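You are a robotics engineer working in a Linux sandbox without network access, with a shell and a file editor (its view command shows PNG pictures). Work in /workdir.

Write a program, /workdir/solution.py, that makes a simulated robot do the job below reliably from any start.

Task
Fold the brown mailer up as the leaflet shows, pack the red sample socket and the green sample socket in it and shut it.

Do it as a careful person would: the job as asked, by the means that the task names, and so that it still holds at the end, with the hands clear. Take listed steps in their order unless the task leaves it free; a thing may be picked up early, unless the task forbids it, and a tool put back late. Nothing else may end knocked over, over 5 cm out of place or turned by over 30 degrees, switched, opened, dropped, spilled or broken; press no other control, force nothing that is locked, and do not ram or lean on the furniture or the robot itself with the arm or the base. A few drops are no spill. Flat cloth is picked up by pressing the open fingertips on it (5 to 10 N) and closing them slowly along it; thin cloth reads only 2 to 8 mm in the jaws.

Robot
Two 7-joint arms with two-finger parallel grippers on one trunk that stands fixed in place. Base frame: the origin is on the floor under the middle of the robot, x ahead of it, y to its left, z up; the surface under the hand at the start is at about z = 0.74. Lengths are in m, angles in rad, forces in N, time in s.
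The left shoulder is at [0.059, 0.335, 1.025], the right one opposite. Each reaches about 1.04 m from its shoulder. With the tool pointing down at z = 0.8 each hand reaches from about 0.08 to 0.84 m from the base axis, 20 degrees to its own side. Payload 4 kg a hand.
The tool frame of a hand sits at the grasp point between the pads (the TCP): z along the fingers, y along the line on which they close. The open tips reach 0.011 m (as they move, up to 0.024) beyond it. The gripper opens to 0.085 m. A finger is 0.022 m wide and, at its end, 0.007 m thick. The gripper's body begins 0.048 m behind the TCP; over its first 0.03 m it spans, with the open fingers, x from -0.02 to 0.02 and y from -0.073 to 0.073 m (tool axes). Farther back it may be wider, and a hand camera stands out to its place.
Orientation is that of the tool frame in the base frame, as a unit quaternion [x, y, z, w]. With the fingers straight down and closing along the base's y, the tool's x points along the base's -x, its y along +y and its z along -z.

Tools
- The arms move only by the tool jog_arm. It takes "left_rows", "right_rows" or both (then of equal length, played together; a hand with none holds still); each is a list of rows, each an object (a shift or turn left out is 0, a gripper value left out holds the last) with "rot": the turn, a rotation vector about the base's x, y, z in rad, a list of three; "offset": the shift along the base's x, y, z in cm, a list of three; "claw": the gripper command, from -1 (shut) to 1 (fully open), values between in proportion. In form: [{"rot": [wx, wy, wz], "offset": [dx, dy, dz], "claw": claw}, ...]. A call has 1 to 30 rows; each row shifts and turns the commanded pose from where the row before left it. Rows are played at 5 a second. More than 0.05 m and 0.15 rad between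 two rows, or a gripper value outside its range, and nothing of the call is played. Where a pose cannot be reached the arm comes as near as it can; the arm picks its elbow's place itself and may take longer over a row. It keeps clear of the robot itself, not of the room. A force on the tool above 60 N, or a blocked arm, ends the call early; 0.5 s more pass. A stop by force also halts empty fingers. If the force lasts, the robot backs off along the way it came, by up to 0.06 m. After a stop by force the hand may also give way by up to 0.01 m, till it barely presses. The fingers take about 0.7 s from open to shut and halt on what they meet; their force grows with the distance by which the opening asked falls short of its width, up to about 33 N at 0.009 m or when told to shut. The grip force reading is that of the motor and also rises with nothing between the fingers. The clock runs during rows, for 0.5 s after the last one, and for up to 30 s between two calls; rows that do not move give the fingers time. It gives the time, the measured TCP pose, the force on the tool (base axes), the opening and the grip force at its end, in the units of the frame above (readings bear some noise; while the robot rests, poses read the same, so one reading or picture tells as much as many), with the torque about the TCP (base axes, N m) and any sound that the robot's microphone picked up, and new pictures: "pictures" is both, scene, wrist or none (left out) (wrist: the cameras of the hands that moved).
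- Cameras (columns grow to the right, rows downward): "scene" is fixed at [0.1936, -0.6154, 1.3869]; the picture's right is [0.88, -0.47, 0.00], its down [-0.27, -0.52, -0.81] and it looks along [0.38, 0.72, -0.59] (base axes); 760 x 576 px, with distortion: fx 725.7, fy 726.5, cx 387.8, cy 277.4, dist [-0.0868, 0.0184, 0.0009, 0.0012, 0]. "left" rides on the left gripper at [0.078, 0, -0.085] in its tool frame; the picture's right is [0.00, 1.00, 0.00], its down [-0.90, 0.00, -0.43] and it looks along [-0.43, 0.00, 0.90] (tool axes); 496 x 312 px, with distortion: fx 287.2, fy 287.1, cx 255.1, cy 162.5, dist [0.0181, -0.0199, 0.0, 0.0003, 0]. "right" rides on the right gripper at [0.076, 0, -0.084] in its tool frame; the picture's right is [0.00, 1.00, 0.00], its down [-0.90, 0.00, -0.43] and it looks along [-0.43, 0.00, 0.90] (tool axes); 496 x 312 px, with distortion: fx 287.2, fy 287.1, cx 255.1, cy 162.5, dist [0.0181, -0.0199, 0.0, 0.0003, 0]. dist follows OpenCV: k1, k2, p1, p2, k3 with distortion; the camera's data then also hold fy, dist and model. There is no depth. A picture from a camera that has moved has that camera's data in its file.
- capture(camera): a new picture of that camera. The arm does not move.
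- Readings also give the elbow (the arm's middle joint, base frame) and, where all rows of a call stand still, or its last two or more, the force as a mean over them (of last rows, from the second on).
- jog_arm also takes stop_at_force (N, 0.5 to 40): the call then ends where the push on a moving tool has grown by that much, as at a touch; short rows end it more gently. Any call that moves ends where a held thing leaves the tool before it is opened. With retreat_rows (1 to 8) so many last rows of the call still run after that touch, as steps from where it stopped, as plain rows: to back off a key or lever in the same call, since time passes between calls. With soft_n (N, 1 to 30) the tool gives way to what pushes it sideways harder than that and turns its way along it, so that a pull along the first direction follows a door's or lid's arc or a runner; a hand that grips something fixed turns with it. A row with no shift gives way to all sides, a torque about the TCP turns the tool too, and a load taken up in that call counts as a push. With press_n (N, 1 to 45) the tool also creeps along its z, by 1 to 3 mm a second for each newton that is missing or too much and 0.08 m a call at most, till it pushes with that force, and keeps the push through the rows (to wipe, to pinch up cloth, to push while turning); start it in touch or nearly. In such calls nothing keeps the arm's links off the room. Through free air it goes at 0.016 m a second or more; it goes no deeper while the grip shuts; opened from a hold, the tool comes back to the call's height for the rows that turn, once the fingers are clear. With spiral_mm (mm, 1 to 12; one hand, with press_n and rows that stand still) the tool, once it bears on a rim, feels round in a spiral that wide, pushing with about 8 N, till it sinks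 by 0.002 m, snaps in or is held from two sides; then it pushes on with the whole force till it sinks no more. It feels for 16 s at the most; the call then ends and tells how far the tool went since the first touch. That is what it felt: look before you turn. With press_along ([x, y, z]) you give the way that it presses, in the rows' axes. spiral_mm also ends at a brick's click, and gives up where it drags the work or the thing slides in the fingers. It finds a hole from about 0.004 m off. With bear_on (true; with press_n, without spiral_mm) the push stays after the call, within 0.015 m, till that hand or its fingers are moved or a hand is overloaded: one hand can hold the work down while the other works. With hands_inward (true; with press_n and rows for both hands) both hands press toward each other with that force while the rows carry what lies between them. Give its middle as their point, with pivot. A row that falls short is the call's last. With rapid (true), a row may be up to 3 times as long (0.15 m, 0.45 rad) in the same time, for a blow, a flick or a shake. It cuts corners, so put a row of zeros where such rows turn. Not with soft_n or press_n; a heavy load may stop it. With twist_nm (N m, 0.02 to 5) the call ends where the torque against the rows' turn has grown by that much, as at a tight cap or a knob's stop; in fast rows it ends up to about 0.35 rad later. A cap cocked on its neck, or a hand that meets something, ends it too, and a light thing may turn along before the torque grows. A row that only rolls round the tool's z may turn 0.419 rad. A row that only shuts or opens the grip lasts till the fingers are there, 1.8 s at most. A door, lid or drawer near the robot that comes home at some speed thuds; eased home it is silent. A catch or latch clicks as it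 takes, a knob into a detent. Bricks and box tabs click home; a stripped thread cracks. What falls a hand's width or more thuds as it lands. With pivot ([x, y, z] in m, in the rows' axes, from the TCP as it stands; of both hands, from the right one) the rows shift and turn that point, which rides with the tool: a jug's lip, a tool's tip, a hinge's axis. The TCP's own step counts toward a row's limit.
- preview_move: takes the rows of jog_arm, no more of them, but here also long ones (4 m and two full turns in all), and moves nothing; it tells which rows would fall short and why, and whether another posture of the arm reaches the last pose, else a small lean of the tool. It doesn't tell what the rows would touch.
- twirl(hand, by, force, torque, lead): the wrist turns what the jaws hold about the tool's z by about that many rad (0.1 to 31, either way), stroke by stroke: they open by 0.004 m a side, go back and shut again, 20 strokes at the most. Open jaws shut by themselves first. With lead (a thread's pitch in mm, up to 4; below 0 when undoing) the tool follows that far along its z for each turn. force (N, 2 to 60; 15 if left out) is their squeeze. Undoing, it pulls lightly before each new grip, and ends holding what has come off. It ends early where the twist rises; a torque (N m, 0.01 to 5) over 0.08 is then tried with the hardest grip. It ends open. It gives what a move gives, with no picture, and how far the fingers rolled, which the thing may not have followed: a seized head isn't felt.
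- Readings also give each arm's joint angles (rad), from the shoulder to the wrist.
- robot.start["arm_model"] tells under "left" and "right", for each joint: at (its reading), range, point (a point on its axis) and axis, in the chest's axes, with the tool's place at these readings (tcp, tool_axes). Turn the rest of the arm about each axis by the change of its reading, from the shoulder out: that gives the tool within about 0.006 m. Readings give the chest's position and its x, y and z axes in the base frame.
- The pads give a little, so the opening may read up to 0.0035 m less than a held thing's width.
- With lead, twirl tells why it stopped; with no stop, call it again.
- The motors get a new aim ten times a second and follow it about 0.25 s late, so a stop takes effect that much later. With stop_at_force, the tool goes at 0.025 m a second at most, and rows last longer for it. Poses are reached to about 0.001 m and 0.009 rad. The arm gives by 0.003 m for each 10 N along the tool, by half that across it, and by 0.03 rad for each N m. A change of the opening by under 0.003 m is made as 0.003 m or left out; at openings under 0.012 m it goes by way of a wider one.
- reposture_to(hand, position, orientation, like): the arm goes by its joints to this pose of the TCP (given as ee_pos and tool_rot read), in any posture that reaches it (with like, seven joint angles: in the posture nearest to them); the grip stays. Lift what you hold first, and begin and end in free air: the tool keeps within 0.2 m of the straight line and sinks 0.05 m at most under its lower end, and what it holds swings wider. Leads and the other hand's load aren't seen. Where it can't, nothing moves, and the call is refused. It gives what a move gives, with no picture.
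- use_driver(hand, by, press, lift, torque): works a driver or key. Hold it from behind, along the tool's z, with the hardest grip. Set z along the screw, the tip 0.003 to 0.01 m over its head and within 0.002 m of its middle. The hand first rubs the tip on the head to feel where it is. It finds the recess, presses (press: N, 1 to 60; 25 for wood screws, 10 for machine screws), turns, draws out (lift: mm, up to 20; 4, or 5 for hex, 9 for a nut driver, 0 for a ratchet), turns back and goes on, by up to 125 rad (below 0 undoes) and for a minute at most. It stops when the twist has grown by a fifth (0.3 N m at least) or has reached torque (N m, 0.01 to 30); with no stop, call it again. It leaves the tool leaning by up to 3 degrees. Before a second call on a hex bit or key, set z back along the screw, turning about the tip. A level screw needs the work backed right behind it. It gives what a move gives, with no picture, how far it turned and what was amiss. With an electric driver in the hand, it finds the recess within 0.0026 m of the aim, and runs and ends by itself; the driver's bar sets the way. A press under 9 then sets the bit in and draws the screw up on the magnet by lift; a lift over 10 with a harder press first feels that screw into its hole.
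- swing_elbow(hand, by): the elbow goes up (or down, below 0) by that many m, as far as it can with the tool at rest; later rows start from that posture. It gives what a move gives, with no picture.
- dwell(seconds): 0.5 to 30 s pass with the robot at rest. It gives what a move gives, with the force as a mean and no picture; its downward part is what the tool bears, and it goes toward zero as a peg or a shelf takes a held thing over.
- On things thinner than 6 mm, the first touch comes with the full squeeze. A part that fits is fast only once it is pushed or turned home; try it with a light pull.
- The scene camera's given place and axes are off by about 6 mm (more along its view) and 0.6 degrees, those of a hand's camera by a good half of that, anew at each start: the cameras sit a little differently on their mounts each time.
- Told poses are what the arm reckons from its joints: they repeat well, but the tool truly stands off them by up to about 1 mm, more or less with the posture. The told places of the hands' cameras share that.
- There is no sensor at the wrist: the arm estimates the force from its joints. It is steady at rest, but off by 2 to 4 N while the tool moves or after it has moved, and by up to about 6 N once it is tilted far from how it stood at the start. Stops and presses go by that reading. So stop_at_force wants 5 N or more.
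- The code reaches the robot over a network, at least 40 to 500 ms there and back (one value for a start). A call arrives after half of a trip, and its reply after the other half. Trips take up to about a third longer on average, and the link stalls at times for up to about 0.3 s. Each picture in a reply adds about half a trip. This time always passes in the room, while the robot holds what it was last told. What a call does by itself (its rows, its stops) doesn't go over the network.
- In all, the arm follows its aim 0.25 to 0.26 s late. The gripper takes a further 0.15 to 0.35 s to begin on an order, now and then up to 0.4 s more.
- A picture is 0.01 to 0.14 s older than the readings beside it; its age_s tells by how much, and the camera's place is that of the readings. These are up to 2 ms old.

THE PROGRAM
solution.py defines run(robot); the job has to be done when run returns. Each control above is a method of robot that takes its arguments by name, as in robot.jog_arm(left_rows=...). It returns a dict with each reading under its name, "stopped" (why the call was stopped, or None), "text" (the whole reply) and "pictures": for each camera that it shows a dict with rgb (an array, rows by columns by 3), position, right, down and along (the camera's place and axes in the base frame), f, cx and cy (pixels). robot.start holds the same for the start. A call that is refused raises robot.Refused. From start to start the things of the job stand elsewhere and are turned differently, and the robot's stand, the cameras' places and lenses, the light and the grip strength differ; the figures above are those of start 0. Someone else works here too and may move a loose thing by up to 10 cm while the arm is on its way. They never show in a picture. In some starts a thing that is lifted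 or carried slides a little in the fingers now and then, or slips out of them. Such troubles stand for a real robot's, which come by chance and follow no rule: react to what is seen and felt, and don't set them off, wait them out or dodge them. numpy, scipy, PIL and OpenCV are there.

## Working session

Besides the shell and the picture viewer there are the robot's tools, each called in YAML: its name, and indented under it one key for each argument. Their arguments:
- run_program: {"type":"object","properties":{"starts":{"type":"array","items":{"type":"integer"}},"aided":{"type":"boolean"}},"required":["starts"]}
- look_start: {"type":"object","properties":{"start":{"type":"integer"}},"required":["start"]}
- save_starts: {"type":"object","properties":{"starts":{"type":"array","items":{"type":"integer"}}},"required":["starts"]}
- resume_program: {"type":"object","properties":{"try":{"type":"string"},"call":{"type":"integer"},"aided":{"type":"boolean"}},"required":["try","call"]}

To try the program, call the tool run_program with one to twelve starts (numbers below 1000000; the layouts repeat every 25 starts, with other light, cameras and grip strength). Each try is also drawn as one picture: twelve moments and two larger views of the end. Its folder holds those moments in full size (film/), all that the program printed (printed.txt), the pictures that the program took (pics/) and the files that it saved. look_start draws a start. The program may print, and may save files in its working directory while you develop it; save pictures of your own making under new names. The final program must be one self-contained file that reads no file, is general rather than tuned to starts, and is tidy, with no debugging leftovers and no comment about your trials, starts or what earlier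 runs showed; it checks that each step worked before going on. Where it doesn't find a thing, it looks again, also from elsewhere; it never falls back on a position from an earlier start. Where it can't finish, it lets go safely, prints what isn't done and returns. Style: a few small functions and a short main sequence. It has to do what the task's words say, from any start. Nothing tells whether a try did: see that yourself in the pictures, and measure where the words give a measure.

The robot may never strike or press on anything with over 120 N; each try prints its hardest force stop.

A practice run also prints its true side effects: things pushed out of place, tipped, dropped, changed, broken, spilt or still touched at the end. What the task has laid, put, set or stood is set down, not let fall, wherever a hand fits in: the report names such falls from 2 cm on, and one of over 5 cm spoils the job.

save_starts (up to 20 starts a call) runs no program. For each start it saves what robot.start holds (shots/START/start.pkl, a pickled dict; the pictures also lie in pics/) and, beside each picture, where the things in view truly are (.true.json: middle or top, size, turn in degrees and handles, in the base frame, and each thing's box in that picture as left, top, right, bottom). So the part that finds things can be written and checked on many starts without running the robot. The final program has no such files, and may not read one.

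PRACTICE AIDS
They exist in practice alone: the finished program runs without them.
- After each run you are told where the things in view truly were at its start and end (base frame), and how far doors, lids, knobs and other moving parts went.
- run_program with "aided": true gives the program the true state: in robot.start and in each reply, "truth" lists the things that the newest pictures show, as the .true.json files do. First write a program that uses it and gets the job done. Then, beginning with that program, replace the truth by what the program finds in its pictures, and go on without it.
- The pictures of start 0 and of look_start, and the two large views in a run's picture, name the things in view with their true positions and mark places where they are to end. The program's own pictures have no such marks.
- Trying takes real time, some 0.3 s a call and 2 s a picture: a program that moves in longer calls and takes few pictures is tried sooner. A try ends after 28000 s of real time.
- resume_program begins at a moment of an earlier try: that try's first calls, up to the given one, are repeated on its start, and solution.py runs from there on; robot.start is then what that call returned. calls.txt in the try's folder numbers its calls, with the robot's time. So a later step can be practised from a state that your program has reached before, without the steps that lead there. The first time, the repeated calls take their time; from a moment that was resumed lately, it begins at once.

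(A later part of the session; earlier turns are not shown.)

```bash
cd /workdir; wc -l dev/*.py; cat dev/core.py
```

```text
   13 dev/cam.py
  156 dev/core.py
   44 dev/dbg.py
   20 dev/e1.py
   24 dev/e2.py
   29 dev/e3.py
   18 dev/e4.py
   23 dev/kin.py
   77 dev/lib0.py
   18 dev/loc.py
   15 dev/sheet.py
  203 dev/sim.py
  148 dev/steps.py
   17 dev/x.py
  805 total
import cv2
import numpy as np
from scipy.optimize import least_squares
from scipy.spatial.transform import Rotation

LEFT, RIGHT = 1, -1
NAME = {LEFT: "left", RIGHT: "right"}
FIELDS = ("x", "y", "z", "turn", "lean_x", "lean_y", "gap")
OPEN = 85.0
SHOULDER = np.array([59.0, 335.0, 1025.0])


class Failed(Exception):
    """A step did not work."""


def sin(degrees):
    return np.sin(np.radians(degrees))


def cos(degrees):
    return np.cos(np.radians(degrees))


def spin(degrees):
    return Rotation.from_euler("z", degrees, degrees=True)


def attitude(turn, lean_x, lean_y):
    """Fingers down, the camera's side turned from x, the wrist leaning toward x and y."""
    lean = Rotation.from_rotvec([-lean_y, lean_x, 0], degrees=True)
    return lean * spin(turn) * Rotation.from_quat([1, 0, 0, 0])


def finger_length(gap):
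    """How far the fingertips stand beyond the TCP at this opening."""
    return np.sqrt(57.5 ** 2 - (gap / 2 - 5.5) ** 2) - 33


def at(x=None, y=None, z=None, turn=None, lean_x=None, lean_y=None, gap=None, step=45):
    """A waypoint of the fingertips; what is left out stays. step is mm a row."""
    return np.array([x, y, z, turn, lean_x, lean_y, gap, step], float)


def against(point, normal, turn, lean_x, lean_y, gap=0, step=12):
    """The waypoint at which the fingertips' corner touches a face at this point."""
    axes = attitude(turn, lean_x, lean_y).as_matrix()[:, :2]
    facing = np.asarray(normal, float) @ axes
    tip = point + axes @ (np.clip(3 * facing, -1, 1) * [11, gap / 2 + 6.6])
    return at(*tip, turn, lean_x, lean_y, gap, step)


class Hands:
    """Moves both hands in the mailer's frame, with y counted toward each hand's own side."""

    def __init__(self, robot):
        self.robot = robot
        self.state = dict(robot.start)
        self.origin = np.array([400.0, 0.0, 740.0])
        self.yaw = 0.0
        self.heard = ""
        self.gap = {side: self.opening(side) for side in NAME}
        self.aim = {side: self.measured(side) for side in NAME}
        self.heading = {side: -side * np.degrees(self.state[NAME[side] + "_joint angles"][6]) for side in NAME}

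    def measured(self, side):
        return (np.array(self.state[NAME[side] + "_ee_pos"]) * 1000,
                Rotation.from_quat(self.state[NAME[side] + "_tool_rot"]))

    def opening(self, side):
        return self.state[NAME[side] + "_opening"] * 1000

    def force(self, side):
        return spin(-self.yaw).apply(self.state[NAME[side] + "_ft_force"]) * [1, side, 1]

    def to_base(self, side, pose):
        x, y, z, turn, lean_x, lean_y, gap = pose
        tool = spin(self.yaw) * attitude(side * turn, lean_x, side * lean_y)
        tip = self.origin + spin(self.yaw).apply([x, side * y, z])
        return tip - tool.apply([0, 0, finger_length(gap)]), tool

    def from_base(self, side, tcp, tool, gap):
        x, y, z = spin(-self.yaw).apply(tcp + tool.apply([0, 0, finger_length(gap)]) - self.origin)
        tool = spin(-self.yaw) * tool
        up = tool.apply([0, 0, -1])
        lean_x, lean_y = np.degrees(up[:2] / np.sinc(np.arccos(np.clip(up[2], -1, 1)) / np.pi))
        turn = (attitude(0, lean_x, lean_y).inv() * tool).as_rotvec(degrees=True)[2]
        last = self.heading[side] - self.yaw
        turn = last + (-turn - last + 180) % 360 - 180
        return np.array([x, side * y, z, side * turn, lean_x, side * lean_y, gap])

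    def tip(self, side):
        return self.from_base(side, *self.measured(side), self.opening(side))

    def within_reach(self, side, pose):
        """Leans the hand as far as it takes to keep the wrist at a distance that the arm can span."""
        pose = pose.copy()
        for _ in range(40):
            tcp, tool = self.to_base(side, pose)
            arm = tcp - tool.apply([0, 0, 310]) - SHOULDER * [1, side, 1]
            span = np.linalg.norm(arm)
            if 265 < span < 715:
                break
            outward = spin(-self.yaw).apply(arm)[:2] * [1, side] / np.linalg.norm(arm[:2])
            pose[4:6] += outward * np.sign(500 - span)
        return pose

    def rows(self, side, path):
        pose = self.from_base(side, *self.aim[side], self.gap[side])
        tcp, tool = self.aim[side]
        rows = []
        for waypoint in path:
            goal = self.within_reach(side, np.where(np.isnan(waypoint[:7]), pose, waypoint[:7]))
            change = goal - pose
            swing = np.linalg.norm(change[4:6]) + abs(change[3])
            count = int(np.ceil(max(np.linalg.norm(change[:3]) / waypoint[7], swing / 8.3, abs(change[6]) / 20, 1)))
            for i in range(1, count + 1):
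                next_tcp, next_tool = self.to_base(side, pose + change * i / count)
                rows.append({"offset": list((next_tcp - tcp) / 10),
                             "rot": list((next_tool * tool.inv()).as_rotvec()),
                             "claw": float(np.clip((pose[6] + change[6] * i / count) / OPEN * 2 - 1, -1, 1))})
                tcp, tool = next_tcp, next_tool
            pose = goal
        self.aim[side], self.gap[side] = (tcp, tool), pose[6]
        self.heading[side] = side * pose[3] + self.yaw
        return rows

    def note(self, reply):
        self.state.update(reply)
        self.heard += reply["text"]

    def move(self, paths, carry_on=True, **options):
        """Plays each hand's waypoints together; tells why the move stopped early, if it did."""
        rows = {side: self.rows(side, path) for side, path in paths.items()}
        count = max(map(len, rows.values()))
        for first in range(0, count, 30):
            batch = {NAME[side] + "_rows": (own + [{}] * count)[first:min(first + 30, count)]
                     for side, own in rows.items()}
            self.note(self.robot.jog_arm(**batch, **options))
            if "out of reach" in self.state["text"]:
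                self.settle(*paths)
                raise Failed("a hand cannot reach its place")
            if self.state["stopped"]:
                self.settle(*paths)
                if "left the tool" in self.state["stopped"] and carry_on:
                    return self.move({side: path[-1:] for side, path in paths.items()}, **options)
                return self.state["stopped"]
        return None

    def settle(self, *sides):
        """Takes the measured pose of hands that are free as their aim."""
        for side in sides:
            self.aim[side] = self.measured(side)

    def wait(self, seconds):
        self.note(self.robot.dwell(seconds=seconds))
```

```bash
cd /workdir; cat dev/steps.py; cat dev/dbg.py; cat dev/mk.sh; cat dev/lg.sh; cat dev/x.py | head -60
```

```text
# ---------------------------------------------------------------- folding

X, Y, Z = np.eye(3)
HALF_X, HALF_Y = 54.0, 93.3


class Crease:
    """A panel that points along `flat` from a point on its crease and folds toward `toward`."""

    def __init__(self, point, flat, toward):
        self.point, self.flat, self.toward = np.array(point, float), flat, toward

    def along(self, angle):
        return self.flat * cos(angle) + self.toward * sin(angle)

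    def face(self, angle, reach, turn, lean_x, lean_y, gap=0, step=14):
        """The fingertips against the panel's outside."""
        normal = self.along(angle - 90)
        return against(self.point + reach * self.along(angle) + 1.5 * normal, normal, turn, lean_x, lean_y, gap, step)

    def edge(self, angle, reach, squeeze, turn, under=2.0, lean_x=0, lean_y=0, step=14):
        """The fingers' side against the panel's cut edge, their tips by `under` below it."""
        corner = self.point + reach * self.along(angle) - squeeze * self.along(angle / 2) - under * Z
        return against(corner, self.flat, turn, lean_x, lean_y, step=step)


def between(angle, table):
    """Reads the rows {angle: values} of a table at any angle."""
    return [np.interp(angle, list(table), column) for column in zip(*table.values())]


def press_on(x, y, turn, lean_x, lean_y, gap, depth=12, top=3.0):
    """Waypoints that set the fingertips on a level face and press on it."""
    touch = against(np.array([x, y, top]), Z, turn, lean_x, lean_y, gap)
    return [at(touch[0], touch[1], touch[2] + 100, turn, lean_x, lean_y, gap),
            at(z=touch[2] + 8), at(z=touch[2] - depth, step=8)]


def above(waypoint, height=110):
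    return [at(*waypoint[:2], waypoint[2] + height, *waypoint[3:7]), at(z=waypoint[2] + 10)]


def pry_up(hands, side, crease, reach, angle, turn, squeeze=9, slack=0):
    """Drags a flat panel up by its cut edge and lets it spring back to a slant."""
    hands.move({side: [at(z=-6, step=6), at(*crease.edge(0, reach, squeeze, turn)[:2], -6, step=5)]})
    hands.move({side: [crease.edge(a, reach, squeeze + slack * a / angle, turn, step=step)
                       for a, step in ((3, 2), (8, 4), (angle / 2, 7), (angle, 9))]})
    hands.move({side: [crease.edge(angle * 0.6, reach, -3, turn), crease.edge(angle * 0.25, reach, -10, turn),
                       crease.edge(0, reach, -10, turn, under=0)]})


def fold_front_wall(hands, side):
    wall = Crease((-HALF_X, 20, 1.5), -X, Z)
    hands.move({side: above(wall.edge(0, 78, 0, -180)), -side: press_on(20, 0, 0, 38, 0, OPEN, 13)})
    pry_up(hands, side, wall, 69, 42, -180)
    hands.move({side: [wall.face(6, 80, -180, -18, 0), wall.face(8, 64, -180, -18, 0)]
                + [wall.face(a, 57, -180, -30, 0) for a in range(20, 141, 15)]})
    hands.wait(5)
    hands.move({side: [wall.face(a, 57, -180, -30, 0) for a in (110, 80)] + [at(-90, z=100)]})
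    hands.move({-side: [at(z=30, step=10), at(z=110)]})


def fold_back_wall(hands, side):
    """`side` lifts by the root of its wing, the other hand holds."""
    wall = Crease((HALF_X, 106, 1.5), X, Z)

    def wing(angle, squeeze=None):
        tight, under, lean_y = between(angle, {0: (6, 3, 0), 8: (6, 8, 0), 25: (4, 9, 15), 45: (2, 11, 28), 65: (0, 16, 30), 95: (0, 20, 30)})
        return wall.edge(angle, 160, tight if squeeze is None else squeeze, -160, under, 0, lean_y)

    hands.move({side: [at(120, 130, 150)], -side: [at(-70, 100, 150)]})
    hands.move({side: above(wall.edge(0, 171, 0, -160)), -side: press_on(-10, -10, -180, -10, 0, OPEN, 15)})
    pry_up(hands, side, wall, 160, 30, -160, 8)
    hands.move({side: [wing(a) for a in (0, 3, 8, 16, 25, 35, 45, 55, 70, 83, 95)]})
    hands.wait(2)
    hands.move({side: [wing(70), wing(55), wing(40, -8)]})
    top = Crease((HALF_X, 10, 1.5), X, Z)
    hands.move({side: [at(225, 130, 200), at(255, 10, 200, lean_y=10)],
                -side: [at(z=30, step=10), at(-20, z=100), at(0, 200)] + press_on(0, 200, -90, 0, 27, 60)})
    hands.move({side: [top.edge(a, 236, 0, -160, 20, 0, 10) for a in (42, 55, 70, 90)]
                + [top.face(a, 218, -160, 0, 10, step=25) for a in np.linspace(105, 149, 4)]})
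    hands.wait(5)
    hands.move({side: [top.face(a, 218, -160, 0, 10, step=25) for a in (130, 110, 92, 72)] + [at(130, 200, 240)]})
    hands.move({-side: [at(z=30, step=10), at(z=110)]})


def hold_floor(hands, side):
    """Presses on the floor between the raised walls, which the hand's sides keep from falling inward."""
    hands.move({side: [at(-5, 210, 130), at(turn=90, lean_x=0, lean_y=0, gap=0)]})
    hands.move({side: press_on(-3, 46, 90, 0, 11, 0, 13)})


def let_floor_go(hands, side):
    hands.move({side: [at(z=15, step=10), at(z=100), at(-5, 210, 130)]})


def fold_ears(hands, side):
    back, front = Crease((58, 90, 0), Y, -X), Crease((-55, 90, 0), Y, X)

    def push(ear, angle, table):
        height, lean_x, lean_y = between(angle, table)
        return ear.face(angle, 41, -180, lean_x, lean_y) + np.r_[0, 0, height, np.zeros(5)]

    rear = {0: (45, -8, 42), 55: (44, -10, 42), 100: (16, -10, 38), 145: (14, -16, 35)}
    fore = {0: (38, 5, 10), 55: (38, 5, 30), 100: (14, 6, 38), 145: (11, 10, 38)}
    hands.move({side: [at(-5, 210, 130), at(turn=-180, gap=0), at(84, 185, 150, -180, 3, 42)]})
    hands.move({side: [at(z=85), at(84, 134, 46), at(48, 134, 45, lean_x=-8, step=10)]})
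    hands.move({side: [push(back, a, rear) for a in np.linspace(45, 146, 8)]})
    hands.wait(5)
    hands.move({side: [push(back, a, rear) for a in (120, 95, 70)] + [at(y=165, z=40)]})
    hands.move({side: [at(-85, 165, 40, lean_x=5, lean_y=10), at(-85, 124, 38)]})
    hands.move({side: [push(front, a, fore) for a in np.linspace(0, 146, 10)]})
    hands.wait(5)
    hands.move({side: [push(front, a, fore) for a in (120, 95, 70)] + [at(y=150, z=40), at(-5, 210, 130)]})


def outer_finger(y, z, lean_y, gap, step=12):
    """The waypoint that puts the outer fingertip's inner edge at y, z across the side wall."""
    return at(-3, y - gap / 2 * cos(lean_y), z + gap / 2 * sin(lean_y), -180, 0, lean_y, gap, step)


def raise_side_wall(hands, side):
    """Stands the inner wall up, takes it between the fingers and lifts the outer wall by it."""
    def edge(angle, squeeze, under, gap=OPEN, step=9):
        return outer_finger(168 + (68.5 - squeeze) * cos(angle), 1.5 + 68.5 * sin(angle) - under, 6, gap, step)

    hands.move({side: [at(-5, 210, 130), at(turn=-180, gap=OPEN)] + above(edge(0, -9, 0))})
    hands.move({side: [edge(0, -9, 6.5, step=6), edge(0, 6, 6.5, step=5)]})
    hands.move({side: [edge(6, 6, 2, step=2), edge(20, 6, 2, step=4), edge(42, 5, 2, step=6)]})
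    hands.move({side: [edge(25, -4, 2), edge(10, -10, 2), edge(0, -10, 0)]})
    hands.move({side: [edge(0, 4, 1, step=5), edge(14, 4, 8, step=5), edge(30, 4, 10), edge(45, 4, 12),
                       edge(65, 0, 25, 60), edge(80, 0, 30, 30)]})
    hands.move({side: [at(y=168, z=40, lean_y=0, gap=14, step=8), at(gap=0), at(), at(), at()]})
    hands.move({side: [at(y=HALF_Y + 75 * cos(a), z=40 + 73 * sin(a), step=10) for a in (15, 30, 45, 60, 75, 92)]})
    hands.wait(3)
    hands.move({side: [at(y=105, z=110, step=10), at(y=125, z=105, gap=30, step=10), at(y=150, z=125, gap=64), at(y=170, z=165)]})


def tuck_side_wall(hands, side):
    """One finger pushes the outer wall upright while the other rolls the inner wall over and in."""
    hands.move({side: [outer_finger(230, 130, 25, 64, 30), outer_finger(215, 70, 40, 64, 20)]})
    for row in ((165, 34, 40, 64), (140, 38, 40, 64), (115, 45, 40, 64), (98, 48, 40, 64), (97, 44, 30, 58), (97, 40, 18, 50),
                (97, 33, 10, 42), (97, 33, 4, 30), (96, 34, 0, 18), (93, 34, 0, 5)):
        hands.move({side: [outer_finger(*row, step=8)]})
    hands.wait(1)
    hands.move({side: [at(gap=30), at(z=100), at(-5, 210, 130)]})


# ---- development only ----
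import pickle
np.set_printoptions(suppress=True, precision=1, linewidth=200)
LOG = open('log.txt', 'w'); KEEP = []; FILM = []; NCALL = [0]; VIEW = [(200, 30)]
def say(*a): print(*a, file=LOG, flush=True)
def truth(h, name):
    for t in h.state.get('truth', []):
        if t['name'] == name: return t
def true_frame(h):
    t = truth(h, 'brown mailer')
    if t: h.origin[:2] = np.array(t['centre'][:2]) * 1000; h.yaw = (t['yaw'] + 180) % 180 - 90
def short(n): return n.replace('left ', 'L').replace('right ', 'R').replace(' wall', '').replace('lid wing','wing').replace('front ear','fe').replace('back ear','be').replace('tuck ','').replace(' ', '')
def show(h, tag, sides=(), snap=False):
    t = f"#{NCALL[0]} {tag} t={h.state['clock']:.0f}"
    for s in sides:
        t += f" {NAME[s][0]}({','.join('%.0f' % v for v in h.tip(s)[:3])}) F({','.join('%.0f' % v for v in h.force(s))})"
        if 'sim' not in globals(): t += ' j%.0f,%.0f' % tuple(np.degrees(h.state[NAME[s] + '_joint angles'][5:]))
        if abs(h.opening(s) - h.gap[s]) > 2: t += f" o{h.opening(s):.1f}"
    for x in sorted(h.state.get('truth', []), key=lambda x: x['name']):
        n = x['name']
        if n == 'brown mailer':
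            d = spin(-h.yaw).apply(np.array(x['centre']) * 1000 - h.origin)
            t += f" M({d[0]:.0f},{d[1]:.0f},{d[2]:.0f}|{(x['yaw'] + 180 - h.yaw) % 180 - 90:.0f},{x['tilt']})"
        elif n.startswith('brown mailer') and 'now' in x and abs(x['now'] - LAST.get(n, 0)) > 1.9:
            t += f" {short(n[13:])}={x['now']:.0f}"; LAST[n] = x['now']
    extra = [l for l in h.state['text'].split('\n') if l and not l.startswith(('clock', 'stops so far', 'left_', 'right_', 'chest', 'left joints', 'right joints'))]
    t += ' ' + ' | '.join(extra)[:200]
    if 'sim' in globals():
        t += ' ' + h.robot.contacts()
        if snap: FILM.append(h.robot.draw(*VIEW[0])); cv2.putText(FILM[-1], tag, (4, 16), 0, .5, (0, 0, 255), 1)
    say(t)
LAST = {}
_move, _wait, _note = Hands.move, Hands.wait, Hands.note
def note(h, reply):
    NCALL[0] += 1; _note(h, reply)
    if reply.get('pictures'): KEEP.append((NCALL[0], dict(h.state), h.origin.copy(), h.yaw))
def move(h, paths, **k):
    import sys; f = sys._getframe(1)
    try: return _move(h, paths, **k)
    finally: show(h, f'{f.f_code.co_name[5:13]}', paths, True)
def wait(h, s): _wait(h, s); show(h, 'wait')
Hands.move, Hands.wait, Hands.note = move, wait, note
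#!/bin/bash
# mk.sh 'statements' -> solution.py (development build, aided)
cd /workdir
{ cat dev/core.py dev/steps.py dev/dbg.py dev/x.py; cat <<F
def locate(h): true_frame(h)
def snap(h,*cams):
    for c in cams: h.note(h.robot.capture(camera=c))
def run(robot):
    h=Hands(robot); locate(h)
    try: exec('''$1''',dict(globals(),h=h))
    except Failed as e: say('FAILED',e)
    finally: pickle.dump(KEEP,open('keep.pkl','wb'))
F
} > solution.py
cut -c1-${1:-200} $(ls -d /workdir/runs/* | tail -1)/log.txt
def fine(h):
    side=1
    wall = Crease((HALF_X, 106, 1.5), X, Z)
    h.move({side: [at(120, 130, 150)], -side: [at(-70, 100, 150)]})
    h.move({side: above(wall.edge(0, 171, 0, -160))[:1], -side: press_on(-10, -10, -180, -10, 0, OPEN)})
    snap(h,'left')
    say([t['name'] for t in h.state['truth']])
    for sq,z in((6,-6),(10,-6)):
        h.move({side: above(wall.edge(0, 171, 0, -160))[1:]})
        h.move({side: [at(z=z, step=6)]})
        h.move({side: [at(*wall.edge(0, 160, sq, -160)[:2], z, step=6)]})
        snap(h,'left')
        for a in (0.5,1.5,2.5,4,6,9,12,16):
            h.move({side: [wall.edge(a, 160, sq, -160)]})
            say('   ',h.tip(1)[:3],[(short(t['name'][13:]),t['now']) for t in h.state['truth'] if t['name'][13:] in('back wall','lid','left lid wing','tuck flap')])
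        snap(h,'left')
        h.move({side: [wall.edge(8, 160, -10, -160)]})
```

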